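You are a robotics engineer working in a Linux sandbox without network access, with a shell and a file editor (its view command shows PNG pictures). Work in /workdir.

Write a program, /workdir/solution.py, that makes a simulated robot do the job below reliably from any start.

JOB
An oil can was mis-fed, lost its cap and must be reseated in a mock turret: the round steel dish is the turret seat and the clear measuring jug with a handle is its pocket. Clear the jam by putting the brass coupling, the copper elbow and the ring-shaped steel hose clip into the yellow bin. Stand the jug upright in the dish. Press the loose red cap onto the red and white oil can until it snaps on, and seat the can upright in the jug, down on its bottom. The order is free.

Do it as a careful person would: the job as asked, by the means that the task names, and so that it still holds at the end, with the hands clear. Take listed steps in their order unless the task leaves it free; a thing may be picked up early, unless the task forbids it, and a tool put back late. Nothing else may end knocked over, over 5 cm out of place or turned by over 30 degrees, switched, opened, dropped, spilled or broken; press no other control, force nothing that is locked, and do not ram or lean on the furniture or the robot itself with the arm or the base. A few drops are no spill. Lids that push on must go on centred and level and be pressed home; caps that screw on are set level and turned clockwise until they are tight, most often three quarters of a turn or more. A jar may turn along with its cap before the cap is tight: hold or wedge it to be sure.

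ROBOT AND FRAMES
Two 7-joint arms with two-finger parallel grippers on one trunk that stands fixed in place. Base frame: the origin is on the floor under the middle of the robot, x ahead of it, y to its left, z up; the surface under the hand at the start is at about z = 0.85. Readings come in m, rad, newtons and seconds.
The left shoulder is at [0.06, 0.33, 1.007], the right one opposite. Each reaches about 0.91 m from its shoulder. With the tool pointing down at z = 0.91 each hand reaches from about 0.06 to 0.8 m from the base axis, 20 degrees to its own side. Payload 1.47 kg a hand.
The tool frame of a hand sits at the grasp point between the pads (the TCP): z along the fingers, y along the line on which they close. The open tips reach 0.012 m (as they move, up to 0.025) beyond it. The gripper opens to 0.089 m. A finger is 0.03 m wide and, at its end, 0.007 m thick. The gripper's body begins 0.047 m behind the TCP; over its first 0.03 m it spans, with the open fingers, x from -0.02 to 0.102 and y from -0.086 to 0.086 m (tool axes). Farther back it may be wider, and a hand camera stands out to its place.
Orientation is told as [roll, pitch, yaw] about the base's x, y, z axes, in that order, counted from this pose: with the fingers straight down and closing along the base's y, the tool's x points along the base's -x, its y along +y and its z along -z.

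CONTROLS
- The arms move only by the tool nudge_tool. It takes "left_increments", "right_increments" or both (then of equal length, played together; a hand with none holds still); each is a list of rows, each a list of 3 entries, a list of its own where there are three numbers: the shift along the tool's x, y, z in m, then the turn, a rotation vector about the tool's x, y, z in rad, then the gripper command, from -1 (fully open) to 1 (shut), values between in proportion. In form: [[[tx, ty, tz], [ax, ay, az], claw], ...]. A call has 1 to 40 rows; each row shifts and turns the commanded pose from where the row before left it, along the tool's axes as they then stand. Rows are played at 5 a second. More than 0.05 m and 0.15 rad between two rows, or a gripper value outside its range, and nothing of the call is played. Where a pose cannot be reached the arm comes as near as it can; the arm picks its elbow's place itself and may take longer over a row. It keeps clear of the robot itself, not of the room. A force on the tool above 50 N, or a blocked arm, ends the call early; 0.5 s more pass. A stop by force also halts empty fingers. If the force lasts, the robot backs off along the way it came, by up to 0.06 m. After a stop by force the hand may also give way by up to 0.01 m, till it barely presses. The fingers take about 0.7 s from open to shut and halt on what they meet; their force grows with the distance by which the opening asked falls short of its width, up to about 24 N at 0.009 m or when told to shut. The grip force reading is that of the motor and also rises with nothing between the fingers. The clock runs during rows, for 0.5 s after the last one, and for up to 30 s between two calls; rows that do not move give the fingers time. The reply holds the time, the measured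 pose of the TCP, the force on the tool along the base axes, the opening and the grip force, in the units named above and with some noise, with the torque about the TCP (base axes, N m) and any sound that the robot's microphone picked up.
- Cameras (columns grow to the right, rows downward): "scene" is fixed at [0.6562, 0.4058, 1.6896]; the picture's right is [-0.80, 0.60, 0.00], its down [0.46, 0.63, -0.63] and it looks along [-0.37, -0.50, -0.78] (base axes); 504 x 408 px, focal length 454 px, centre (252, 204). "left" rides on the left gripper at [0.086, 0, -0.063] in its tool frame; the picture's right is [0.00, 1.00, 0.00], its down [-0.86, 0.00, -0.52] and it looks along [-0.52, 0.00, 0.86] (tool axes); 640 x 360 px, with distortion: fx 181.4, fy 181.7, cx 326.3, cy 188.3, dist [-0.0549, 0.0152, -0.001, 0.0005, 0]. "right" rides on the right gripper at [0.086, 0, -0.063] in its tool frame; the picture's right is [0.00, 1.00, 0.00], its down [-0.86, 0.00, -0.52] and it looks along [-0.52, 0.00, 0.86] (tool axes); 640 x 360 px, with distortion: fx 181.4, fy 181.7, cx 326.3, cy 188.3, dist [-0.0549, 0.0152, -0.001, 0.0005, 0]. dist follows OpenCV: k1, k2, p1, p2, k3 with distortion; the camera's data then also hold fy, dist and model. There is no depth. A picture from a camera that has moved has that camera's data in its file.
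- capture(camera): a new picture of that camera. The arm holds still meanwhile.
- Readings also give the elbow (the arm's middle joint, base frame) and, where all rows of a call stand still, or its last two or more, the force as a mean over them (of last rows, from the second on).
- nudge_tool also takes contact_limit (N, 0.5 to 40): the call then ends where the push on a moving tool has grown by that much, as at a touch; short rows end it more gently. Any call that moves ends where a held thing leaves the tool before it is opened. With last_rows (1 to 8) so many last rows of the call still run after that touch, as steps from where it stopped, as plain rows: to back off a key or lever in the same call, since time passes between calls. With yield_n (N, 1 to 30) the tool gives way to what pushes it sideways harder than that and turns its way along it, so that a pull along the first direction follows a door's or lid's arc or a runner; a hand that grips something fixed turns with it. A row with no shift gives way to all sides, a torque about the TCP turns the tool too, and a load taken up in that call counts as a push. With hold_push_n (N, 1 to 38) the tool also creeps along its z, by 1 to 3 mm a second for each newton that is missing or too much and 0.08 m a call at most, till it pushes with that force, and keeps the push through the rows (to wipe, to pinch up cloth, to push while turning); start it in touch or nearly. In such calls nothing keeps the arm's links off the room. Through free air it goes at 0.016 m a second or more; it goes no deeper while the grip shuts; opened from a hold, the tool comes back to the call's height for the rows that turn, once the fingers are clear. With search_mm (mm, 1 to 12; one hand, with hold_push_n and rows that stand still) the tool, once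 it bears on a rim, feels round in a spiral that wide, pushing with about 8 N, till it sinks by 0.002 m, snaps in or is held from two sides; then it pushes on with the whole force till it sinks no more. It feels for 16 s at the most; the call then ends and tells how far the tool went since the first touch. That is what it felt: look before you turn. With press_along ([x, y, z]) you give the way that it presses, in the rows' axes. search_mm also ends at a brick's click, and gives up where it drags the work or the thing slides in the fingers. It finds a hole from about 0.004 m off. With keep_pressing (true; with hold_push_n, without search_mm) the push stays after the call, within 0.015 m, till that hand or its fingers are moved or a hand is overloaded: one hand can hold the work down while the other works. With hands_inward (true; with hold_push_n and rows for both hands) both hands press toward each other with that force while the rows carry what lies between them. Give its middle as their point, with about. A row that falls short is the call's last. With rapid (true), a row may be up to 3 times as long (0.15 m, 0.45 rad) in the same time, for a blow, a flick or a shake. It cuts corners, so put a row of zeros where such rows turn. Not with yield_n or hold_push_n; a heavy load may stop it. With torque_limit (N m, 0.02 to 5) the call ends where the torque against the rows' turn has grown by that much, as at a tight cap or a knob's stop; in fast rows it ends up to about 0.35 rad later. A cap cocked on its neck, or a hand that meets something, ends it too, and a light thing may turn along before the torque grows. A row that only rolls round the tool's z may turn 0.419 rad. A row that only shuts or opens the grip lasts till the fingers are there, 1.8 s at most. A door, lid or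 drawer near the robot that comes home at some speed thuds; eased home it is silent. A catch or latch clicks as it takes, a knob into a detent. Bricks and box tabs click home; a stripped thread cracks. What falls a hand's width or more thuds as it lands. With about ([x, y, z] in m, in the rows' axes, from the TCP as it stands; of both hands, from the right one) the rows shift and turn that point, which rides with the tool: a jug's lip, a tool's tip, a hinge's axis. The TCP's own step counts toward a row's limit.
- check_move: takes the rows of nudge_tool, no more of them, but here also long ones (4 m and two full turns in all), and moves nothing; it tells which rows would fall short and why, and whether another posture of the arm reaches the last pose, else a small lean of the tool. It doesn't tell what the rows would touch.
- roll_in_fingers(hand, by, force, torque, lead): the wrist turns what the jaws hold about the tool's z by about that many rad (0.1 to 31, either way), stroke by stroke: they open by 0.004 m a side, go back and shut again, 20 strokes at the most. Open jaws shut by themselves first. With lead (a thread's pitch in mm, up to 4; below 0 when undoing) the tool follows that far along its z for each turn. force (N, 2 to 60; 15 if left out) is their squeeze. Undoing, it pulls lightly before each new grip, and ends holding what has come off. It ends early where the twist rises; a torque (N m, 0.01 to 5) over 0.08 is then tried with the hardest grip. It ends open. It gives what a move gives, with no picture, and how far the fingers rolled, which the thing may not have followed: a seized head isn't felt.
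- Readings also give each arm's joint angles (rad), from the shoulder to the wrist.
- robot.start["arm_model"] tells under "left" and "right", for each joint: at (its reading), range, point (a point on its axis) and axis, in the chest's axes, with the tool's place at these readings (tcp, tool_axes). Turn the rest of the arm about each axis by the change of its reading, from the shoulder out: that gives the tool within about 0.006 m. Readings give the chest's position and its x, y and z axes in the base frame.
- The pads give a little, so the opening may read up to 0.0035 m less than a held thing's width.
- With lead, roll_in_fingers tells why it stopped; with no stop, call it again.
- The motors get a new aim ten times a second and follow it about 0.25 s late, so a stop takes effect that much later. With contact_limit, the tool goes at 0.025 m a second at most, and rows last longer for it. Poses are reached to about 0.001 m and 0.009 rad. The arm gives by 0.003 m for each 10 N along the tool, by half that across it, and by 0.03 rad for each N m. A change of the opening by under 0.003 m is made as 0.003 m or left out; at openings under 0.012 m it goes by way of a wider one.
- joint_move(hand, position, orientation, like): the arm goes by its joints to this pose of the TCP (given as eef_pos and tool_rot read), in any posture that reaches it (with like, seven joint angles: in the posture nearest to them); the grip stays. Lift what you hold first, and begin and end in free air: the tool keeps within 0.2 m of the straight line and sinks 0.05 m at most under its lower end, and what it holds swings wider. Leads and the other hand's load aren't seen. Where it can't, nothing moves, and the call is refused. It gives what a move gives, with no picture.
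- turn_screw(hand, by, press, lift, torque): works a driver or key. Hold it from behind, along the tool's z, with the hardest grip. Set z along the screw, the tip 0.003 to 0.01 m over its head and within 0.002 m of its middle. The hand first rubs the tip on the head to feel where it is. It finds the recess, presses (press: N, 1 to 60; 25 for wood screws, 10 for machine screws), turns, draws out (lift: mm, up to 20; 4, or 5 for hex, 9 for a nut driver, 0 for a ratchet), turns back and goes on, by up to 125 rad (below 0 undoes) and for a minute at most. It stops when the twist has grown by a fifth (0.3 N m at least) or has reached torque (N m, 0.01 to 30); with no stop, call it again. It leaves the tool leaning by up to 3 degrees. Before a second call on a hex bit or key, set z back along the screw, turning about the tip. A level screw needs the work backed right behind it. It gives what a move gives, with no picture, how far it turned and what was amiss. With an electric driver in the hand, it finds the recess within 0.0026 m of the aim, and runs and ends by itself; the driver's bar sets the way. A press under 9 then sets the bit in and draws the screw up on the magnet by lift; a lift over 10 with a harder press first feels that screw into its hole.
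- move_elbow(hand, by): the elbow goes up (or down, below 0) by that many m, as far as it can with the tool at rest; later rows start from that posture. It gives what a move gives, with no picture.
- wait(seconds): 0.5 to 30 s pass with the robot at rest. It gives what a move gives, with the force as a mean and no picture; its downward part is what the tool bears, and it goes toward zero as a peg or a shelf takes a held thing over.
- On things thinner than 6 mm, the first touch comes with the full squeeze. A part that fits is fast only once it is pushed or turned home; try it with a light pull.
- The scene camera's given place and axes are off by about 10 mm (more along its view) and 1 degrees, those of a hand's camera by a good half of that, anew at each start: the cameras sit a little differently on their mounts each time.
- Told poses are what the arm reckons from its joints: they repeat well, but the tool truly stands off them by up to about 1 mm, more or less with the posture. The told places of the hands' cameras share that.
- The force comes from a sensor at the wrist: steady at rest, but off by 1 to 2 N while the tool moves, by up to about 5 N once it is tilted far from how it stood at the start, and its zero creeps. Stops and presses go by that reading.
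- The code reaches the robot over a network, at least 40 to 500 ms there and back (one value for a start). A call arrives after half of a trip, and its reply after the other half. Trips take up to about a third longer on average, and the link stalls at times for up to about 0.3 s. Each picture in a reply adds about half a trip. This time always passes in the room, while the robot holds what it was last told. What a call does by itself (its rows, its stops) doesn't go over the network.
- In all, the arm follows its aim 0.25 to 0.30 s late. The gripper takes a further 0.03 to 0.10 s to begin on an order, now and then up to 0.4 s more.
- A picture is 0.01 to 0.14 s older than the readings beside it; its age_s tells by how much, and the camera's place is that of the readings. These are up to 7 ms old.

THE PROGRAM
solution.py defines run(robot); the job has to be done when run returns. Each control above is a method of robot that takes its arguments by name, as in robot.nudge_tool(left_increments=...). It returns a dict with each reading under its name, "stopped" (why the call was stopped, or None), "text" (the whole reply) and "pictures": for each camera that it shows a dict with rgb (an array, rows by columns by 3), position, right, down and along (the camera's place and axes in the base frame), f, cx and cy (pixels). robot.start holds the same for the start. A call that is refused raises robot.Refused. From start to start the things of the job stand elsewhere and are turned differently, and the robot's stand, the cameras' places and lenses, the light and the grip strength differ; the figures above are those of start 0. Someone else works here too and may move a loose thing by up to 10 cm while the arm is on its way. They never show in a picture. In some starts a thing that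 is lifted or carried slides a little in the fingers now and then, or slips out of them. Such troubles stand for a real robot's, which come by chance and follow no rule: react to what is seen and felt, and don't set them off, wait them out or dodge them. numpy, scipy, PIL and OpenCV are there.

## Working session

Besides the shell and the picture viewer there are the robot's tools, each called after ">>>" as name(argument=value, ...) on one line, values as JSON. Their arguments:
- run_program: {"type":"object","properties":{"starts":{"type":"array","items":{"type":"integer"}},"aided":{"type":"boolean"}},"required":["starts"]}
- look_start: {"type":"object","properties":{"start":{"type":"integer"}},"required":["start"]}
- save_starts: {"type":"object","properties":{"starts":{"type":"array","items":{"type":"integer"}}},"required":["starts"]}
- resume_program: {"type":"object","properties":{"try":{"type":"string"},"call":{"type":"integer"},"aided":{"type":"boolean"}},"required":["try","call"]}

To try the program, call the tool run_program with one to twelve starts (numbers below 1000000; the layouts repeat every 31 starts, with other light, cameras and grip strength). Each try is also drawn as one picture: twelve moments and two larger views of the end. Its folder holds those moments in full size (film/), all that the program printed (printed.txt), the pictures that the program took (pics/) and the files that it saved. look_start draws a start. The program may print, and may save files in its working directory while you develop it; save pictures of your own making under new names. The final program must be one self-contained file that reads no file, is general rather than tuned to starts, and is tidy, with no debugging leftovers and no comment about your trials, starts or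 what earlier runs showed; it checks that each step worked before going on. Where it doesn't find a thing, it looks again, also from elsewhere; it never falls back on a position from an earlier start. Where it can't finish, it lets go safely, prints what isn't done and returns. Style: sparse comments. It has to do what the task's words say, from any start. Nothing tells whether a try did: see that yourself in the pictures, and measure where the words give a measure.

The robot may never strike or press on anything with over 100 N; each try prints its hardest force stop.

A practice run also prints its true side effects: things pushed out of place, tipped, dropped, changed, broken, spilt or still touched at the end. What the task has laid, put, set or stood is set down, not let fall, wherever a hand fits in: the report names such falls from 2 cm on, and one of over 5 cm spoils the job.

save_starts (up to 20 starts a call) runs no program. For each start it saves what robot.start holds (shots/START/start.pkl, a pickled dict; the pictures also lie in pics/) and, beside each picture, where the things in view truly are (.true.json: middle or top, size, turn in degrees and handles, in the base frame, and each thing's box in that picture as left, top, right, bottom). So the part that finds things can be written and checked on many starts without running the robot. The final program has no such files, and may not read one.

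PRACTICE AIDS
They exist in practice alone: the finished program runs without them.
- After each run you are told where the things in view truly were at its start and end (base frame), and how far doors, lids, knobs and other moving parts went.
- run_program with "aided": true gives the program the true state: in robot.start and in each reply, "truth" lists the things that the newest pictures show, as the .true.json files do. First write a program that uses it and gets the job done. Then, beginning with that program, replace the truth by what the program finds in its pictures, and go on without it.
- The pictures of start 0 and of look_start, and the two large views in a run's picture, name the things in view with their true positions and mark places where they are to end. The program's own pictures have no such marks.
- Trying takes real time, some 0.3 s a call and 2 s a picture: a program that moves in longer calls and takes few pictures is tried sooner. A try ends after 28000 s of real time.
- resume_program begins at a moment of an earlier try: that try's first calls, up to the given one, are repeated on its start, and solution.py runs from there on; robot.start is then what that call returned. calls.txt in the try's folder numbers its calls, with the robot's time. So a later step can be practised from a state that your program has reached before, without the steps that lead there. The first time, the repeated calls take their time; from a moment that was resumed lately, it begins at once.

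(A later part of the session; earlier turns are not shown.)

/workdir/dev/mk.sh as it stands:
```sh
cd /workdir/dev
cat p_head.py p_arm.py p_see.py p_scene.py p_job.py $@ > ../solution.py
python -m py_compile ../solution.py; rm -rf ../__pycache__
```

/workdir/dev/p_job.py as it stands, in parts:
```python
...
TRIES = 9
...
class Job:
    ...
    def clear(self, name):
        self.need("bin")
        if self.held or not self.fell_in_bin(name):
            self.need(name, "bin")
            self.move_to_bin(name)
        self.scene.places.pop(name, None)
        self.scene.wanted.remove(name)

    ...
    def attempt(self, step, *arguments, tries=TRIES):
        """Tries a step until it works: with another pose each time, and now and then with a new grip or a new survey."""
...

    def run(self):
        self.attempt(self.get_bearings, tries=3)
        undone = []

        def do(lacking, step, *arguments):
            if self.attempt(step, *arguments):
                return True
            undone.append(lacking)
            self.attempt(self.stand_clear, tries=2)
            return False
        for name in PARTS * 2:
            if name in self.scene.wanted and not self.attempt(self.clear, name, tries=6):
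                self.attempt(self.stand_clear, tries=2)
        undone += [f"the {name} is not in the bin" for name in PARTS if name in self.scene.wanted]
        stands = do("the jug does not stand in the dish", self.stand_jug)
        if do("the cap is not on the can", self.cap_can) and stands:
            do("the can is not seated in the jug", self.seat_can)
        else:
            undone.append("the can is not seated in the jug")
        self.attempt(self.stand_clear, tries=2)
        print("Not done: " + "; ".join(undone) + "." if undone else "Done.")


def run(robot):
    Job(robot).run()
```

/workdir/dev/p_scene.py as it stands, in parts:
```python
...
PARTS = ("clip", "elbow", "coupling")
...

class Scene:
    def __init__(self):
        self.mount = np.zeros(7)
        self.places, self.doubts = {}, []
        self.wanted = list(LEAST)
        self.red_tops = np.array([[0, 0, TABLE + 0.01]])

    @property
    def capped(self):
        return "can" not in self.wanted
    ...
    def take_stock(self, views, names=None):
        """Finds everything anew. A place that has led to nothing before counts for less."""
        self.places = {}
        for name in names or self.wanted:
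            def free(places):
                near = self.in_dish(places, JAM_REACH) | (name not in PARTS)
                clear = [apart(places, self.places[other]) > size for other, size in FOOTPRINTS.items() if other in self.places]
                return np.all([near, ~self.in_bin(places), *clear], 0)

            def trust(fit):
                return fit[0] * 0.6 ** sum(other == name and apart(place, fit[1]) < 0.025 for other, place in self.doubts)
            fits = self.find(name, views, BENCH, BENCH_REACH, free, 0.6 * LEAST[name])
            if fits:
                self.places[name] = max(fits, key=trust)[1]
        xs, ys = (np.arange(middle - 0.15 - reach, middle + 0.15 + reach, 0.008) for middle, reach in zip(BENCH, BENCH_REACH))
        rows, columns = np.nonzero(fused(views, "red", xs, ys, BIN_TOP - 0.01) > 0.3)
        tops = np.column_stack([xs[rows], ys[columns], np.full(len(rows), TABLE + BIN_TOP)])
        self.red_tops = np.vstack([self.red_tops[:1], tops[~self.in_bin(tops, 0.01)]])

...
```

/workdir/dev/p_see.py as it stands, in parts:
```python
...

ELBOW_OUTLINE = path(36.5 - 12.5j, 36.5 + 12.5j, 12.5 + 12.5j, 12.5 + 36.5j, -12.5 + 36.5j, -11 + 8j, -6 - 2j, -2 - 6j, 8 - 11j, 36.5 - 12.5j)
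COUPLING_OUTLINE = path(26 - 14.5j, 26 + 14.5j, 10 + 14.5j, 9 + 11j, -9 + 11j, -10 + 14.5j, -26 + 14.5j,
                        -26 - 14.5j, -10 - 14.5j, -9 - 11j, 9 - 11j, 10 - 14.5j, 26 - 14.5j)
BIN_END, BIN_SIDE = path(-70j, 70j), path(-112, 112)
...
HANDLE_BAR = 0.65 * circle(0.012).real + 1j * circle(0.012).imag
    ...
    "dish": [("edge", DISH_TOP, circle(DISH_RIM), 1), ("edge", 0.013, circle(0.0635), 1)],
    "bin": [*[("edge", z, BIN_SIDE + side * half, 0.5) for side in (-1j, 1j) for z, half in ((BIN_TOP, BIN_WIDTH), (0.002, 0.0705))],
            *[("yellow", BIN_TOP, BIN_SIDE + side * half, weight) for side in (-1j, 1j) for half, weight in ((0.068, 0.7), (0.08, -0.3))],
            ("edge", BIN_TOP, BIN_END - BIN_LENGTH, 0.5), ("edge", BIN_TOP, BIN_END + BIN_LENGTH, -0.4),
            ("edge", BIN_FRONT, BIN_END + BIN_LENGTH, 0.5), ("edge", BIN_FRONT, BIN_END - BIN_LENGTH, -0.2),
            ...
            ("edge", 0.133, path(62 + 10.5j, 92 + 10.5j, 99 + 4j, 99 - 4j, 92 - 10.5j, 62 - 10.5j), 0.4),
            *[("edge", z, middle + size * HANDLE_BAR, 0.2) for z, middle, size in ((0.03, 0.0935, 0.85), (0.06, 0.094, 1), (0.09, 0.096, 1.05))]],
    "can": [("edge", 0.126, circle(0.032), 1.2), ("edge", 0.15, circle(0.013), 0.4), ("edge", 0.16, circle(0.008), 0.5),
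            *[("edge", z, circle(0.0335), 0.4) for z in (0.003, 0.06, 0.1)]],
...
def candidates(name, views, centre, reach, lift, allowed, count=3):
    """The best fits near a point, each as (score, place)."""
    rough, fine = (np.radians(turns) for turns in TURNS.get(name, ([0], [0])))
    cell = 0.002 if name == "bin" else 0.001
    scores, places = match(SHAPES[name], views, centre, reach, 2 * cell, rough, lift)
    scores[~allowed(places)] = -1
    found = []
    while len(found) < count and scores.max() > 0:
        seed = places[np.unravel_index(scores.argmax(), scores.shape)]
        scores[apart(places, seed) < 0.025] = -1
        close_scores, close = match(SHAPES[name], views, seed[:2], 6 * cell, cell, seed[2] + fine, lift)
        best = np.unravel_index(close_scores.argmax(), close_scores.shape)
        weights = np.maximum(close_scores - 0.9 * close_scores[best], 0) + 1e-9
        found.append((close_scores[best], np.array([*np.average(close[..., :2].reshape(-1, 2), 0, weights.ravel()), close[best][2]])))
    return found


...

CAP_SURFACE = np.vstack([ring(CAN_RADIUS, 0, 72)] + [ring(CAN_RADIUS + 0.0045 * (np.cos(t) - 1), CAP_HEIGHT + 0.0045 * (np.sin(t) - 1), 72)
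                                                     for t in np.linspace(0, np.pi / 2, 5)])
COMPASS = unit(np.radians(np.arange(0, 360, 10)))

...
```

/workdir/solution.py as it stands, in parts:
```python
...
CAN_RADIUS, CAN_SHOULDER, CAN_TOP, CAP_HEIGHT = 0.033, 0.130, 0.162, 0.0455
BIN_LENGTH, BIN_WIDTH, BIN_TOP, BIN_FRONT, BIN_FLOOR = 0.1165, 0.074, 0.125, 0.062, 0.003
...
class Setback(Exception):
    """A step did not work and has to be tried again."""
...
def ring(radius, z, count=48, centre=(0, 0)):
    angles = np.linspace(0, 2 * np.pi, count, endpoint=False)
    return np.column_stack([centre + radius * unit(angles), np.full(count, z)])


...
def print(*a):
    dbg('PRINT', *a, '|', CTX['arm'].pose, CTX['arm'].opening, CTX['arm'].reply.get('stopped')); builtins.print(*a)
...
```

View /workdir/runs/015_start66/film.png

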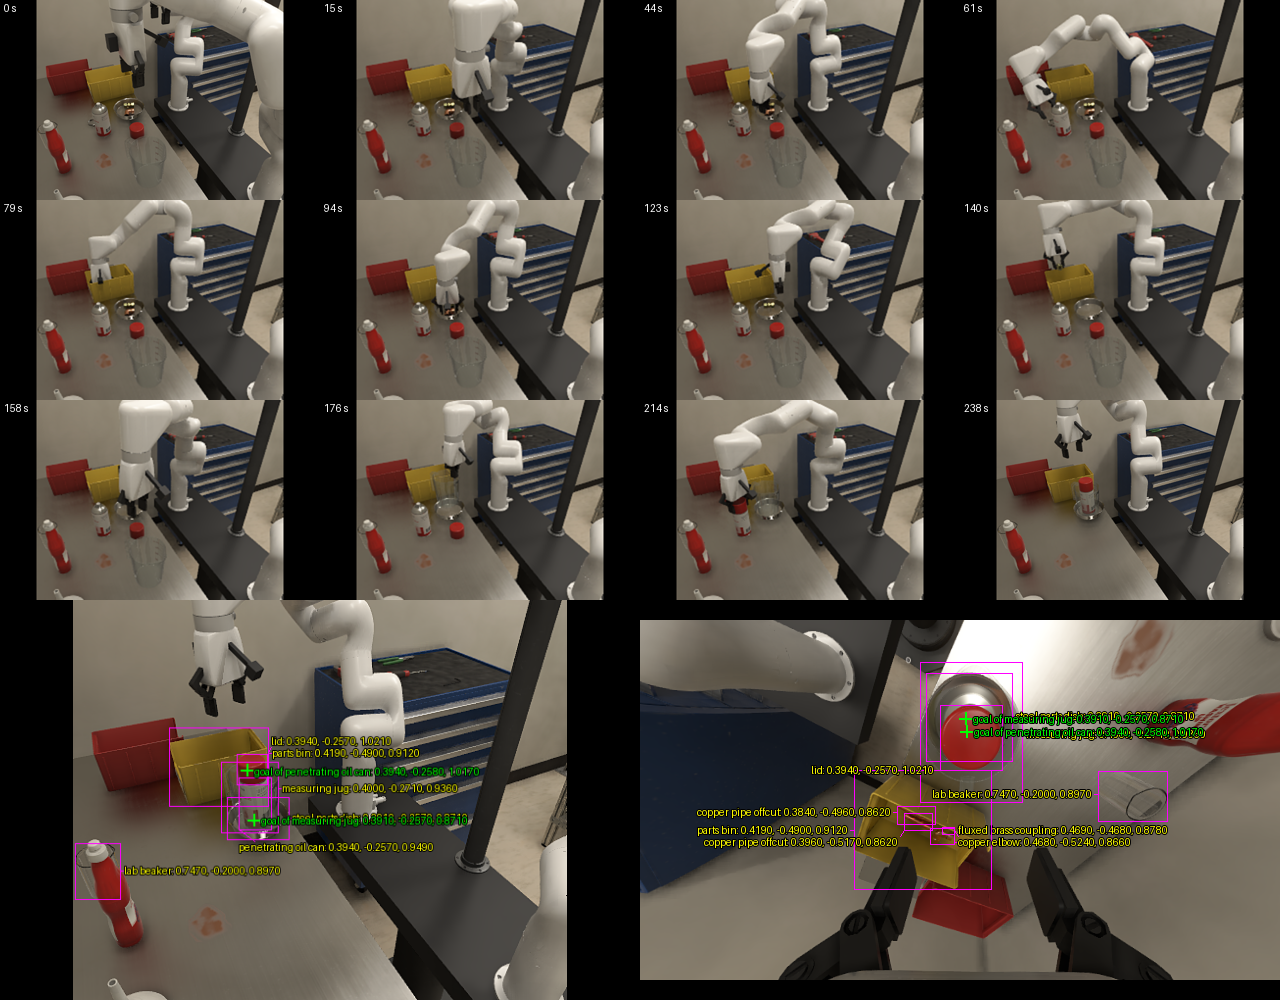

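```bash
cd /workdir/dev; python - <<'EOF'
def sub(f, a, b):
    s=open(f).read(); assert s.count(a)==1, (f,a,s.count(a)); open(f,'w').write(s.replace(a,b))
sub('p_see.py','''12.5 + 36.5j, -12.5 + 36.5j, -11 + 8j, -6 - 2j,''','''12.5 + 36.5j, -12.5 + 36.5j,
                     -11 + 8j, -6 - 2j,''')
sub('p_see.py','''    "bin": [*[("edge", z, BIN_SIDE + side * half, 0.5) for side in (-1j, 1j) for z, half in ((BIN_TOP, BIN_WIDTH), (0.002, 0.0705))],
            *[("yellow", BIN_TOP, BIN_SIDE + side * half, weight) for side in (-1j, 1j) for half, weight in ((0.068, 0.7), (0.08, -0.3))],
''','''    "bin": [*[(kind, z, BIN_SIDE + side * half, weight) for side in (-1j, 1j) for kind, z, half, weight in (
                ("edge", BIN_TOP, BIN_WIDTH, 0.5), ("edge", 0.002, 0.0705, 0.5),
                ("yellow", BIN_TOP, 0.068, 0.7), ("yellow", BIN_TOP, 0.08, -0.3))],
''')
sub('p_see.py','''            *[("edge", z, middle + size * HANDLE_BAR, 0.2) for z, middle, size in ((0.03,''','''            *[("edge", z, middle + size * HANDLE_BAR, 0.2)
              for z, middle, size in ((0.03,''')
sub('p_see.py','''        found.append((close_scores[best], np.array([*np.average(close[..., :2].reshape(-1, 2), 0, weights.ravel()), close[best][2]])))
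''','''        middle = np.average(close[..., :2].reshape(-1, 2), 0, weights.ravel())
        found.append((close_scores[best], np.array([*middle, close[best][2]])))
''')
s=open('p_see.py').read()
a=s.index('CAP_SURFACE = '); b=s.index('COMPASS = ')
s=s[:a]+'''CAP_SURFACE = np.vstack([ring(CAN_RADIUS, 0, 72)] + [
    ring(CAN_RADIUS + 0.0045 * (np.cos(t) - 1), CAP_HEIGHT + 0.0045 * (np.sin(t) - 1), 72) for t in np.linspace(0, np.pi / 2, 5)])
'''+s[b:]
open('p_see.py','w').write(s)
sub('p_scene.py','''class Scene:
''','''class Places(dict):
    def __missing__(self, name):
        raise Setback(f"the {name} has to be found again")


class Scene:
''')
sub('p_scene.py','self.places, self.doubts = {}, []','self.places, self.doubts = Places(), []')
sub('p_scene.py','        self.places = {}\n','        self.places.clear()\n')
s=open('p_job.py').read()
a=s.index('    def run(self):'); b=s.index('def run(robot):')
s=s[:a]+'''    def finish(self, step, *arguments, tries=TRIES):
        """Does a step, or else lets go and moves clear."""
        done = self.attempt(step, *arguments, tries=tries)
        if not done:
            self.attempt(self.stand_clear, tries=2)
        return done

    def run(self):
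        self.finish(self.get_bearings, tries=3)
        for name in PARTS * 2:
            if name in self.scene.wanted:
                self.finish(self.clear, name, tries=6)
        stands = self.finish(self.stand_jug)
        capped = self.finish(self.cap_can)
        seated = stands and capped and self.finish(self.seat_can)
        self.attempt(self.stand_clear, tries=2)
        undone = [f"the {name} is not in the bin" for name in PARTS if name in self.scene.wanted]
        undone += [lack for done, lack in ((stands, "the jug does not stand in the dish"), (capped, "the cap is not on the can"),
                                           (seated, "the can is not seated in the jug")) if not done]
        print("Not done: " + "; ".join(undone) + "." if undone else "Done.")


'''+s[b:]
open('p_job.py','w').write(s)
EOF
sh mk.sh; python -m pyflakes ../solution.py 2>&1 | head; wc -l ../solution.py; awk 'length>130{print FNR": "length}' ../solution.py
```

```text
python3.13: No module named pyflakes
1177 ../solution.py
```

>>> run_program(starts=[1000,1001,1002,1003,1004,1005,1006,1007,1008,1009,1010,1011])

```text
start 1000: the program ran to its end; ended at 272 s after 122 calls; force stops 0; side effects: none; picture: runs/016_start1000/film.png
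truly, at the start (base frame, m): fluxed brass coupling middle [0.403, -0.327, 0.878], turned -1.0 degrees; parts bin middle [0.35, -0.59, 0.912], turned 165.0 degrees; copper elbow middle [0.403, -0.269, 0.876], turned -1.0 degrees; hose clip middle [0.583, -0.397, 0.856], turned -75.0 degrees; measuring jug middle [0.474, 0.102, 0.922], turned 99.0 degrees; steel parts dish middle [0.403, -0.297, 0.871], turned -1.0 degrees; penetrating oil can middle [0.587, -0.049, 0.931], turned 168.0 degrees; lid middle [0.36, -0.05, 0.873], turned 0.0 degrees; washing-up liquid middle [0.67, -0.01, 0.962], turned -90.0 degrees
truly, at the end (base frame, m): fluxed brass coupling middle [0.347, -0.535, 0.868], turned 164.0 degrees; parts bin middle [0.35, -0.59, 0.912], turned 164.0 degrees; copper elbow middle [0.399, -0.556, 0.876], turned -107.0 degrees; hose clip middle [0.396, -0.553, 0.86], turned -98.0 degrees; measuring jug middle [0.402, -0.284, 0.936], turned 99.0 degrees; steel parts dish middle [0.403, -0.297, 0.871], turned -1.0 degrees; penetrating oil can middle [0.406, -0.297, 0.949], turned 168.0 degrees; lid middle [0.406, -0.297, 1.021], turned 0.0 degrees; kitchen scale tare button middle [0.384, 0.375, 0.869], slid to -0.0 (shut 0.0, open 0.002); copper pipe offcut middle [0.321, -0.601, 0.862], turned 77.0 degrees; copper pipe offcut middle [0.371, -0.618, 0.862], turned 71.0 degrees; copper pipe offcut middle [0.348, -0.623, 0.862], turned 74.0 degrees; kitchen scale middle [0.47, 0.43, 0.859], turned -90.0 degrees
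truly, parts that move: kitchen scale tare button slides from 0 (shut) to 2 (open) mm: -0 at the start, -0 to -0 on the way, -0 at the end
Done.

start 1001: the program ran to its end; ended at 261 s after 127 calls; force stops 0; side effects: none; picture: runs/016_start1001/film.png
truly, at the start (base frame, m): fluxed brass coupling middle [0.354, -0.215, 0.878], turned 158.0 degrees; parts bin middle [0.42, -0.43, 0.912], turned 90.0 degrees; copper elbow middle [0.333, -0.269, 0.876], turned 158.0 degrees; hose clip middle [0.493, -0.209, 0.856], turned -17.0 degrees; measuring jug middle [0.351, 0.124, 0.922], turned -96.0 degrees; steel parts dish middle [0.343, -0.243, 0.871], turned 158.0 degrees; penetrating oil can middle [0.469, 0.012, 0.931], turned -89.0 degrees; washing-up liquid middle [0.67, -0.06, 0.962], turned -90.0 degrees; funnel middle [0.69, 0.14, 0.912], turned 30.0 degrees; lid middle [0.36, -0.1, 0.873], turned 0.0 degrees; lab beaker middle [0.748, -0.14, 0.897], turned 0.0 degrees; stirring rod middle [0.69, 0.27, 0.853], turned 0.0 degrees
truly, at the end (base frame, m): fluxed brass coupling middle [0.476, -0.404, 0.874], turned -91.0 degrees; parts bin middle [0.42, -0.43, 0.912], turned 90.0 degrees; copper elbow middle [0.455, -0.464, 0.866], turned 16.0 degrees; hose clip middle [0.471, -0.395, 0.86], turned -36.0 degrees; measuring jug middle [0.342, -0.257, 0.936], turned -94.0 degrees; steel parts dish middle [0.343, -0.243, 0.871], turned 158.0 degrees; penetrating oil can middle [0.345, -0.245, 0.949], turned -89.0 degrees; lid middle [0.345, -0.245, 1.021], turned 0.0 degrees; copper pipe offcut middle [0.402, -0.405, 0.862], turned 3.0 degrees; copper pipe offcut middle [0.39, -0.437, 0.862], turned 0.0 degrees; kitchen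 scale tare button middle [0.384, 0.325, 0.869], slid to -0.0 (shut 0.0, open 0.002); copper pipe offcut middle [0.401, -0.457, 0.862], turned -3.0 degrees; kitchen scale middle [0.47, 0.38, 0.859], turned -90.0 degrees
truly, parts that move: kitchen scale tare button slides from 0 (shut) to 2 (open) mm: -0 at the start, -0 to -0 on the way, -0 at the end
clear coupling: the coupling has moved
Done.

start 1002: the program ran to its end; ended at 295 s after 121 calls; force stops 0; side effects: none; picture: runs/016_start1002/film.png
truly, at the start (base frame, m): fluxed brass coupling middle [0.319, -0.341, 0.878], turned -151.0 degrees; parts bin middle [0.306, -0.606, 0.912], turned 94.0 degrees; copper elbow middle [0.348, -0.391, 0.876], turned -151.0 degrees; hose clip middle [0.531, -0.472, 0.856], turned 2.0 degrees; measuring jug middle [0.44, 0.161, 0.922], turned -79.0 degrees; steel parts dish middle [0.334, -0.367, 0.871], turned -151.0 degrees; penetrating oil can middle [0.396, -0.042, 0.931], turned 11.0 degrees; lid middle [0.31, -0.05, 0.873], turned 0.0 degrees; washing-up liquid middle [0.62, -0.01, 0.962], turned -90.0 degrees
truly, at the end (base frame, m): fluxed brass coupling middle [0.355, -0.575, 0.875], turned -86.0 degrees; parts bin middle [0.306, -0.606, 0.912], turned 94.0 degrees; copper elbow middle [0.354, -0.635, 0.866], turned 18.0 degrees; hose clip middle [0.353, -0.568, 0.86], turned -9.0 degrees; measuring jug middle [0.338, -0.382, 0.936], turned -78.0 degrees; steel parts dish middle [0.334, -0.367, 0.871], turned -151.0 degrees; penetrating oil can middle [0.334, -0.368, 0.949], turned 11.0 degrees; lid middle [0.334, -0.368, 1.021], turned 0.0 degrees; kitchen scale tare button middle [0.334, 0.375, 0.869], slid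 to -0.0 (shut 0.0, open 0.002); kitchen scale middle [0.42, 0.43, 0.859], turned -90.0 degrees; copper pipe offcut middle [0.277, -0.615, 0.862], turned 4.0 degrees; copper pipe offcut middle [0.286, -0.633, 0.862], turned 0.0 degrees
truly, parts that move: kitchen scale tare button slides from 0 (shut) to 2 (open) mm: -0 at the start, -0 to -0 on the way, -0 at the end
Done.

start 1003: the program ran to its end; ended at 261 s after 121 calls; force stops 0; side effects: none; picture: runs/016_start1003/film.png
truly, at the start (base frame, m): fluxed brass coupling middle [0.317, -0.277, 0.878], turned -14.0 degrees; parts bin middle [0.371, -0.44, 0.912], turned 90.0 degrees; copper elbow middle [0.331, -0.221, 0.876], turned -14.0 degrees; hose clip middle [0.537, -0.294, 0.856], turned -63.0 degrees; measuring jug middle [0.417, 0.094, 0.922], turned 11.0 degrees; steel parts dish middle [0.324, -0.248, 0.871], turned -14.0 degrees; penetrating oil can middle [0.462, -0.048, 0.931], turned 100.0 degrees; washing-up liquid middle [0.67, -0.01, 0.962], turned -90.0 degrees; lid middle [0.36, -0.05, 0.873], turned 0.0 degrees; copper pipe offcut middle [0.353, -0.415, 0.862], turned 3.0 degrees; copper pipe offcut middle [0.341, -0.447, 0.862], turned 0.0 degrees; copper pipe offcut middle [0.353, -0.467, 0.862], turned -3.0 degrees
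truly, at the end (base frame, m): fluxed brass coupling middle [0.412, -0.403, 0.878], turned 92.0 degrees; parts bin middle [0.371, -0.44, 0.912], turned 90.0 degrees; copper elbow middle [0.421, -0.475, 0.866], turned -177.0 degrees; hose clip middle [0.418, -0.404, 0.86], turned -32.0 degrees; measuring jug middle [0.337, -0.244, 0.936], turned 11.0 degrees; steel parts dish middle [0.324, -0.248, 0.871], turned -14.0 degrees; penetrating oil can middle [0.326, -0.249, 0.949], turned 100.0 degrees; lid middle [0.326, -0.249, 1.021], turned 0.0 degrees; copper pipe offcut middle [0.353, -0.415, 0.862], turned 3.0 degrees; copper pipe offcut middle [0.338, -0.447, 0.862], turned 0.0 degrees; kitchen scale tare button middle [0.384, 0.375, 0.869], slid to -0.0 (shut 0.0, open 0.002); copper pipe offcut middle [0.351, -0.467, 0.862], turned -3.0 degrees; kitchen scale middle [0.47, 0.43, 0.859], turned -90.0 degrees
truly, parts that move: kitchen scale tare button slides from 0 (shut) to 2 (open) mm: -0 at the start, -0 to -0 on the way, -0 at the end
Done.

start 1004: the program ran to its end; ended at 252 s after 121 calls; force stops 0; side effects: none; picture: runs/016_start1004/film.png
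truly, at the start (base frame, m): fluxed brass coupling middle [0.432, -0.319, 0.878], turned 107.0 degrees; parts bin middle [0.393, -0.582, 0.912], turned -26.0 degrees; copper elbow middle [0.376, -0.336, 0.876], turned 107.0 degrees; hose clip middle [0.566, -0.348, 0.856], turned 79.0 degrees; measuring jug middle [0.51, 0.054, 0.922], turned 14.0 degrees; steel parts dish middle [0.403, -0.328, 0.871], turned 107.0 degrees; penetrating oil can middle [0.685, -0.432, 0.931], turned -150.0 degrees; lid middle [0.41, -0.1, 0.873], turned 0.0 degrees
truly, at the end (base frame, m): fluxed brass coupling middle [0.413, -0.635, 0.873], turned 159.0 degrees; parts bin middle [0.393, -0.582, 0.912], turned -26.0 degrees; copper elbow middle [0.342, -0.614, 0.866], turned -99.0 degrees; hose clip middle [0.39, -0.639, 0.861], turned 30.0 degrees; measuring jug middle [0.414, -0.325, 0.936], turned 15.0 degrees; steel parts dish middle [0.403, -0.328, 0.871], turned 107.0 degrees; penetrating oil can middle [0.402, -0.328, 0.949], turned -150.0 degrees; lid middle [0.402, -0.328, 1.021], turned 1.0 degrees; copper pipe offcut middle [0.378, -0.55, 0.862], turned -120.0 degrees; copper pipe offcut middle [0.4, -0.552, 0.862], turned -116.0 degrees; copper pipe offcut middle [0.423, -0.577, 0.862], turned -113.0 degrees; kitchen scale tare button middle [0.434, 0.325, 0.869], slid to -0.0 (shut 0.0, open 0.002)
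truly, parts that move: kitchen scale tare button slides from 0 (shut) to 2 (open) mm: -0 at the start, -0 to -0 on the way, -0 at the end
Done.

start 1005: the program ran to its end; ended at 258 s after 120 calls; force stops 0; side effects: none; picture: runs/016_start1005/film.png
truly, at the start (base frame, m): fluxed brass coupling middle [0.334, -0.224, 0.878], turned 16.0 degrees; parts bin middle [0.367, -0.44, 0.912], turned 90.0 degrees; copper elbow middle [0.318, -0.168, 0.876], turned 16.0 degrees; hose clip middle [0.479, -0.264, 0.856], turned 91.0 degrees; measuring jug middle [0.373, 0.124, 0.922], turned -49.0 degrees; steel parts dish middle [0.326, -0.195, 0.871], turned 16.0 degrees; penetrating oil can middle [0.513, -0.177, 0.931], turned 85.0 degrees; lid middle [0.36, -0.05, 0.873], turned 0.0 degrees; copper pipe offcut middle [0.349, -0.415, 0.862], turned 3.0 degrees; copper pipe offcut middle [0.337, -0.447, 0.862], turned 0.0 degrees; copper pipe offcut middle [0.349, -0.467, 0.862], turned -3.0 degrees; washing-up liquid middle [0.67, -0.01, 0.962], turned -90.0 degrees
truly, at the end (base frame, m): fluxed brass coupling middle [0.414, -0.419, 0.874], turned 90.0 degrees; parts bin middle [0.367, -0.44, 0.912], turned 90.0 degrees; copper elbow middle [0.412, -0.482, 0.867], turned 174.0 degrees; hose clip middle [0.418, -0.403, 0.86], turned 147.0 degrees; measuring jug middle [0.339, -0.204, 0.936], turned -48.0 degrees; steel parts dish middle [0.326, -0.195, 0.871], turned 16.0 degrees; penetrating oil can middle [0.329, -0.193, 0.949], turned 85.0 degrees; lid middle [0.329, -0.193, 1.021], turned 1.0 degrees; copper pipe offcut middle [0.346, -0.468, 0.862], turned -2.0 degrees; kitchen scale tare button middle [0.384,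 0.375, 0.869], slid to -0.0 (shut 0.0, open 0.002)
truly, parts that move: kitchen scale tare button slides from 0 (shut) to 2 (open) mm: -0 at the start, -0 to -0 on the way, -0 at the end
Done.

start 1006: the program ran to its end; ended at 290 s after 124 calls; force stops 0; side effects: none; picture: runs/016_start1006/film.png
truly, at the start (base frame, m): fluxed brass coupling middle [0.587, -0.284, 0.878], turned 52.0 degrees; parts bin middle [0.57, -0.463, 0.912], turned 90.0 degrees; copper elbow middle [0.541, -0.248, 0.876], turned 52.0 degrees; hose clip middle [0.753, -0.392, 0.856], turned -114.0 degrees; measuring jug middle [0.476, 0.066, 0.922], turned -88.0 degrees; steel parts dish middle [0.563, -0.265, 0.871], turned 52.0 degrees; penetrating oil can middle [0.708, -0.003, 0.931], turned 69.0 degrees; lid middle [0.51, -0.1, 0.873], turned 0.0 degrees; washing-up liquid middle [0.82, -0.06, 0.962], turned -90.0 degrees; kitchen scale tare button middle [0.534, 0.325, 0.869], slid to -0.0 (shut 0.0, open 0.002); funnel middle [0.84, 0.14, 0.912], turned 30.0 degrees
truly, at the end (base frame, m): fluxed brass coupling middle [0.604, -0.441, 0.867], turned 90.0 degrees; parts bin middle [0.57, -0.463, 0.912], turned 90.0 degrees; copper elbow middle [0.612, -0.5, 0.866], turned -174.0 degrees; hose clip middle [0.65, -0.443, 0.86], turned 35.0 degrees; measuring jug middle [0.562, -0.282, 0.936], turned -88.0 degrees; steel parts dish middle [0.563, -0.265, 0.871], turned 52.0 degrees; penetrating oil can middle [0.56, -0.265, 0.949], turned 69.0 degrees; lid middle [0.56, -0.265, 1.021], turned 0.0 degrees; copper pipe offcut middle [0.552, -0.438, 0.862], turned 3.0 degrees; copper pipe offcut middle [0.533, -0.47, 0.862], turned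 -1.0 degrees; copper pipe offcut middle [0.548, -0.492, 0.862], turned -3.0 degrees; washing-up liquid middle [0.82, -0.06, 0.962], turned -90.0 degrees
truly, parts that move: kitchen scale tare button slides from 0 (shut) to 2 (open) mm: -0 at the start, -0 to -0 on the way, -0 at the end
Done.

start 1007: the program ran to its end; ended at 299 s after 134 calls; force stops 0; side effects: none; picture: runs/016_start1007/film.png
truly, at the start (base frame, m): fluxed brass coupling middle [0.361, -0.3, 0.878], turned -17.0 degrees; parts bin middle [0.377, -0.556, 0.912], turned -170.0 degrees; copper elbow middle [0.378, -0.244, 0.876], turned -17.0 degrees; hose clip middle [0.566, -0.289, 0.856], turned -150.0 degrees; measuring jug middle [0.458, 0.155, 0.922], turned -57.0 degrees; steel parts dish middle [0.37, -0.271, 0.871], turned -17.0 degrees; penetrating oil can middle [0.559, -0.036, 0.931], turned 149.0 degrees; lid middle [0.36, -0.05, 0.873], turned 0.0 degrees
truly, at the end (base frame, m): fluxed brass coupling middle [0.418, -0.505, 0.867], turned -70.0 degrees; parts bin middle [0.377, -0.556, 0.912], turned -170.0 degrees; copper elbow middle [0.341, -0.522, 0.866], turned -80.0 degrees; hose clip middle [0.569, -0.402, 0.869], turned -64.0 degrees; measuring jug middle [0.38, -0.284, 0.936], turned -60.0 degrees; steel parts dish middle [0.37, -0.271, 0.871], turned -17.0 degrees; penetrating oil can middle [0.371, -0.27, 0.949], turned 148.0 degrees; lid middle [0.371, -0.27, 1.021], turned 29.0 degrees; kitchen scale tare button middle [0.384, 0.375, 0.869], slid to -0.0 (shut 0.0, open 0.002)
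truly, parts that move: kitchen scale tare button slides from 0 (shut) to 2 (open) mm: -0 at the start, -0 to -0 on the way, -0 at the end
clear clip: it slipped out of the fingers
clear coupling: it slipped out of the fingers
clear coupling: the fingers met something on the way down
Done.

start 1008: the program ran to its end; ended at 247 s after 120 calls; force stops 0; side effects: none; picture: runs/016_start1008/film.png
truly, at the start (base frame, m): fluxed brass coupling middle [0.369, -0.321, 0.878], turned 2.0 degrees; parts bin middle [0.335, -0.49, 0.912], turned 90.0 degrees; copper elbow middle [0.367, -0.263, 0.876], turned 2.0 degrees; hose clip middle [0.505, -0.231, 0.856], turned 135.0 degrees; measuring jug middle [0.285, 0.131, 0.922], turned -79.0 degrees; steel parts dish middle [0.368, -0.291, 0.871], turned 2.0 degrees; penetrating oil can middle [0.598, -0.298, 0.931], turned -23.0 degrees; washing-up liquid middle [0.62, -0.06, 0.962], turned -90.0 degrees; lid middle [0.31, -0.1, 0.873], turned 0.0 degrees; funnel middle [0.64, 0.14, 0.912], turned 30.0 degrees; copper pipe offcut middle [0.317, -0.465, 0.862], turned 3.0 degrees; copper pipe offcut middle [0.305, -0.497, 0.862], turned 0.0 degrees; lab beaker middle [0.663, -0.2, 0.897], turned 0.0 degrees; copper pipe offcut middle [0.317, -0.517, 0.862], turned -3.0 degrees
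truly, at the end (base frame, m): fluxed brass coupling middle [0.379, -0.466, 0.874], turned 91.0 degrees; parts bin middle [0.335, -0.49, 0.912], turned 90.0 degrees; copper elbow middle [0.378, -0.524, 0.866], turned -175.0 degrees; hose clip middle [0.383, -0.454, 0.861], turned 61.0 degrees; measuring jug middle [0.368, -0.307, 0.936], turned -80.0 degrees; steel parts dish middle [0.368, -0.291, 0.871], turned 2.0 degrees; penetrating oil can middle [0.364, -0.291, 0.949], turned -23.0 degrees; lid middle [0.364, -0.291, 1.021], turned 2.0 degrees; copper pipe offcut middle [0.317, -0.465, 0.862], turned 3.0 degrees; copper pipe offcut middle [0.305, -0.498, 0.862], turned 3.0 degrees; copper pipe offcut middle [0.311, -0.518, 0.862], turned -3.0 degrees; kitchen scale tare button middle [0.334, 0.325, 0.869], slid to -0.0 (shut 0.0, open 0.002); kitchen scale middle [0.42, 0.38, 0.859], turned -90.0 degrees; lab beaker middle [0.663, -0.2, 0.897], turned 0.0 degrees; washing-up liquid middle [0.62, -0.06, 0.962], turned -90.0 degrees; parts bin middle [0.525, -0.66, 0.912], turned -90.0 degrees
truly, parts that move: kitchen scale tare button slides from 0 (shut) to 2 (open) mm: -0 at the start, -0 to -0 on the way, -0 at the end
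Done.

start 1009: the program ran to its end; ended at 268 s after 121 calls; force stops 0; side effects: none; picture: runs/016_start1009/film.png
truly, at the start (base frame, m): fluxed brass coupling middle [0.401, -0.307, 0.878], turned -84.0 degrees; parts bin middle [0.419, -0.49, 0.912], turned 90.0 degrees; copper elbow middle [0.459, -0.301, 0.876], turned -84.0 degrees; hose clip middle [0.582, -0.339, 0.856], turned 49.0 degrees; measuring jug middle [0.548, 0.018, 0.922], turned 79.0 degrees; steel parts dish middle [0.431, -0.304, 0.871], turned -84.0 degrees; penetrating oil can middle [0.578, -0.153, 0.931], turned 114.0 degrees; lid middle [0.41, -0.1, 0.873], turned 0.0 degrees; washing-up liquid middle [0.72, -0.06, 0.962], turned -90.0 degrees
truly, at the end (base frame, m): fluxed brass coupling middle [0.458, -0.527, 0.879], turned 88.0 degrees; parts bin middle [0.419, -0.49, 0.912], turned 90.0 degrees; copper elbow middle [0.466, -0.459, 0.866], turned 4.0 degrees; hose clip middle [0.463, -0.52, 0.86], turned -36.0 degrees; measuring jug middle [0.435, -0.288, 0.936], turned 80.0 degrees; steel parts dish middle [0.431, -0.304, 0.871], turned -84.0 degrees; penetrating oil can middle [0.433, -0.306, 0.949], turned 114.0 degrees; lid middle [0.433, -0.306, 1.021], turned 1.0 degrees; copper pipe offcut middle [0.397, -0.465, 0.862], turned 2.0 degrees; copper pipe offcut middle [0.385, -0.497, 0.862], turned 0.0 degrees; copper pipe offcut middle [0.397, -0.517, 0.862], turned -3.0 degrees; kitchen scale tare button middle [0.434, 0.325, 0.869], slid to -0.0 (shut 0.0, open 0.002)
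truly, parts that move: kitchen scale tare button slides from 0 (shut) to 2 (open) mm: -0 at the start, -0 to -0 on the way, -0 at the end
Done.

start 1010: the program ran to its end; ended at 336 s after 129 calls; force stops 0; side effects: none; picture: runs/016_start1010/film.png
truly, at the start (base frame, m): fluxed brass coupling middle [0.339, -0.246, 0.878], turned -94.0 degrees; parts bin middle [0.372, -0.44, 0.912], turned 90.0 degrees; copper elbow middle [0.397, -0.25, 0.876], turned -94.0 degrees; hose clip middle [0.553, -0.155, 0.856], turned -2.0 degrees; measuring jug middle [0.341, 0.194, 0.922], turned 140.0 degrees; steel parts dish middle [0.369, -0.248, 0.871], turned -94.0 degrees; penetrating oil can middle [0.536, -0.035, 0.931], turned 121.0 degrees; washing-up liquid middle [0.67, -0.01, 0.962], turned -90.0 degrees; copper pipe offcut middle [0.354, -0.415, 0.862], turned 3.0 degrees; lid middle [0.36, -0.05, 0.873], turned 0.0 degrees; copper pipe offcut middle [0.342, -0.447, 0.862], turned 0.0 degrees; copper pipe offcut middle [0.354, -0.467, 0.862], turned -3.0 degrees; funnel middle [0.69, 0.19, 0.912], turned 30.0 degrees
truly, at the end (base frame, m): fluxed brass coupling middle [0.421, -0.418, 0.874], turned -89.0 degrees; parts bin middle [0.372, -0.44, 0.912], turned 90.0 degrees; copper elbow middle [0.416, -0.476, 0.866], turned -179.0 degrees; hose clip middle [0.41, -0.399, 0.86], turned -132.0 degrees; measuring jug middle [0.36, -0.239, 0.936], turned 141.0 degrees; steel parts dish middle [0.369, -0.248, 0.871], turned -94.0 degrees; penetrating oil can middle [0.371, -0.244, 0.949], turned 121.0 degrees; lid middle [0.371, -0.244, 1.021], turned -5.0 degrees; copper pipe offcut middle [0.351, -0.416, 0.862],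 turned 3.0 degrees; copper pipe offcut middle [0.334, -0.446, 0.862], turned -1.0 degrees; copper pipe offcut middle [0.346, -0.468, 0.862], turned -2.0 degrees; kitchen scale tare button middle [0.384, 0.375, 0.869], slid to -0.0 (shut 0.0, open 0.002); lab beaker middle [0.7, -0.15, 0.897], turned 0.0 degrees; kitchen scale middle [0.47, 0.43, 0.859], turned -90.0 degrees; washing-up liquid middle [0.67, -0.01, 0.962], turned -90.0 degrees
truly, parts that move: kitchen scale tare button slides from 0 (shut) to 2 (open) mm: -0 at the start, -0 to -0 on the way, -0 at the end
clear clip: the clip has moved
Done.

start 1011: the program ran to its end; ended at 259 s after 127 calls; force stops 0; side effects: none; picture: runs/016_start1011/film.png
truly, at the start (base frame, m): fluxed brass coupling middle [0.314, -0.252, 0.878], turned -144.0 degrees; parts bin middle [0.42, -0.505, 0.912], turned 90.0 degrees; copper elbow middle [0.349, -0.299, 0.876], turned -144.0 degrees; hose clip middle [0.499, -0.326, 0.856], turned -8.0 degrees; measuring jug middle [0.312, 0.092, 0.922], turned -97.0 degrees; steel parts dish middle [0.332, -0.276, 0.871], turned -144.0 degrees; penetrating oil can middle [0.632, -0.2, 0.931], turned 60.0 degrees; lid middle [0.36, -0.05, 0.873], turned 0.0 degrees; copper pipe offcut middle [0.402, -0.48, 0.862], turned 3.0 degrees; copper pipe offcut middle [0.39, -0.512, 0.862], turned 0.0 degrees; copper pipe offcut middle [0.402, -0.532, 0.862], turned -3.0 degrees; washing-up liquid middle [0.67, -0.01, 0.962], turned -90.0 degrees
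truly, at the end (base frame, m): fluxed brass coupling middle [0.473, -0.48, 0.874], turned -85.0 degrees; parts bin middle [0.42, -0.505, 0.912], turned 90.0 degrees; copper elbow middle [0.46, -0.544, 0.866], turned -176.0 degrees; hose clip middle [0.466, -0.47, 0.861], turned -35.0 degrees; measuring jug middle [0.33, -0.29, 0.936], turned -97.0 degrees; steel parts dish middle [0.332, -0.276, 0.871], turned -143.0 degrees; penetrating oil can middle [0.336, -0.276, 0.949], turned 60.0 degrees; lid middle [0.336, -0.276, 1.021], turned 0.0 degrees; copper pipe offcut middle [0.39, -0.512, 0.862], turned 1.0 degrees; copper pipe offcut middle [0.401, -0.532, 0.862], turned -3.0 degrees; kitchen scale tare button middle [0.384, 0.375, 0.869], slid to -0.0 (shut 0.0, open 0.002); kitchen scale middle [0.47, 0.43, 0.859], turned -90.0 degrees
truly, parts that move: kitchen scale tare button slides from 0 (shut) to 2 (open) mm: -0 at the start, -0 to -0 on the way, -0 at the end
clear elbow: the elbow has moved
Done.
```

```bash
cd /workdir; ls; ls runs | tail -20; cat runs/016_start1007/printed.txt; ls runs/016_start1007 runs/016_start1007/pics; wc -l dev/*.py
```

```text
dev
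pics
runs
shots
solution.py
start0
015_start54
015_start55
015_start59
015_start60
015_start61
015_start66
015_start82
015_start89
016_start1000
016_start1001
016_start1002
016_start1003
016_start1004
016_start1005
016_start1006
016_start1007
016_start1008
016_start1009
016_start1010
016_start1011
clear clip: it slipped out of the fingers
clear coupling: it slipped out of the fingers
clear coupling: the fingers met something on the way down
Done.
runs/016_start1007:
calls.txt
film
film.png
pics
printed.txt
solution.py

runs/016_start1007/pics:
000_left.json
000_left.png
000_right.json
000_right.png
000_scene.json
000_scene.png
005_right.json
005_right.png
007_right.json
007_right.png
010_right.json
010_right.png
012_right.json
012_right.png
015_right.json
015_right.png
017_right.json
017_right.png
020_right.json
020_right.png
023_right.json
023_right.png
026_right.json
026_right.png
029_right.json
029_right.png
033_right.json
033_right.png
035_right.json
035_right.png
042_right.json
042_right.png
045_right.json
045_right.png
049_right.json
049_right.png
051_right.json
051_right.png
056_right.json
056_right.png
063_right.json
063_right.png
066_right.json
066_right.png
069_right.json
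069_right.png
072_right.json
072_right.png
076_right.json
076_right.png
079_right.json
079_right.png
082_right.json
082_right.png
085_right.json
085_right.png
089_right.json
089_right.png
092_right.json
092_right.png
094_right.json
094_right.png
098_right.json
098_right.png
106_right.json
106_right.png
108_right.json
108_right.png
113_right.json
113_right.png
115_right.json
115_right.png
121_right.json
121_right.png
127_right.json
127_right.png
130_right.json
130_right.png
133_right.json
133_right.png
135_right.json
135_right.png
139_right.json
139_right.png
140_right.json
140_right.png
154_right.json
154_right.png
161_right.json
161_right.png
162_right.json
162_right.png
    46 dev/base.py
    37 dev/cal0.py
    48 dev/cal1.py
    24 dev/cam.py
    16 dev/col.py
    22 dev/col2.py
    13 dev/creep.py
    21 dev/data.py
    20 dev/e1.py
    57 dev/e2.py
    52 dev/f1.py
    11 dev/f2.py
    15 dev/f3.py
    20 dev/f4.py
    10 dev/f5.py
    16 dev/g1.py
    38 dev/g2.py
    23 dev/g3.py
    14 dev/lay.py
     8 dev/mkcal.py
    12 dev/mont.py
    10 dev/moved.py
     8 dev/noise.py
    17 dev/orth.py
    67 dev/p_aid.py
   234 dev/p_arm.py
   221 dev/p_arm_v1.py
    69 dev/p_head.py
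   498 dev/p_job.py
   266 dev/p_job_v1.py
   482 dev/p_job_v2.py
   125 dev/p_scene.py
   113 dev/p_scene_v2.py
   251 dev/p_see.py
   172 dev/p_see_v1.py
    11 dev/p_tail_aid.py
    76 dev/p_tail_dev.py
     7 dev/p_tail_pinch.py
     8 dev/show.py
    13 dev/simgap.py
    20 dev/simplan.py
    11 dev/summ.py
     8 dev/t1.py
    16 dev/t10.py
     9 dev/t11.py
    21 dev/t2.py
    23 dev/t3.py
    25 dev/t4.py
    12 dev/t5.py
    10 dev/t6.py
    16 dev/t7.py
    13 dev/t8.py
    17 dev/t9.py
    17 dev/tab.py
    19 dev/tab2.py
    16 dev/x_tol.py
  3424 total
```

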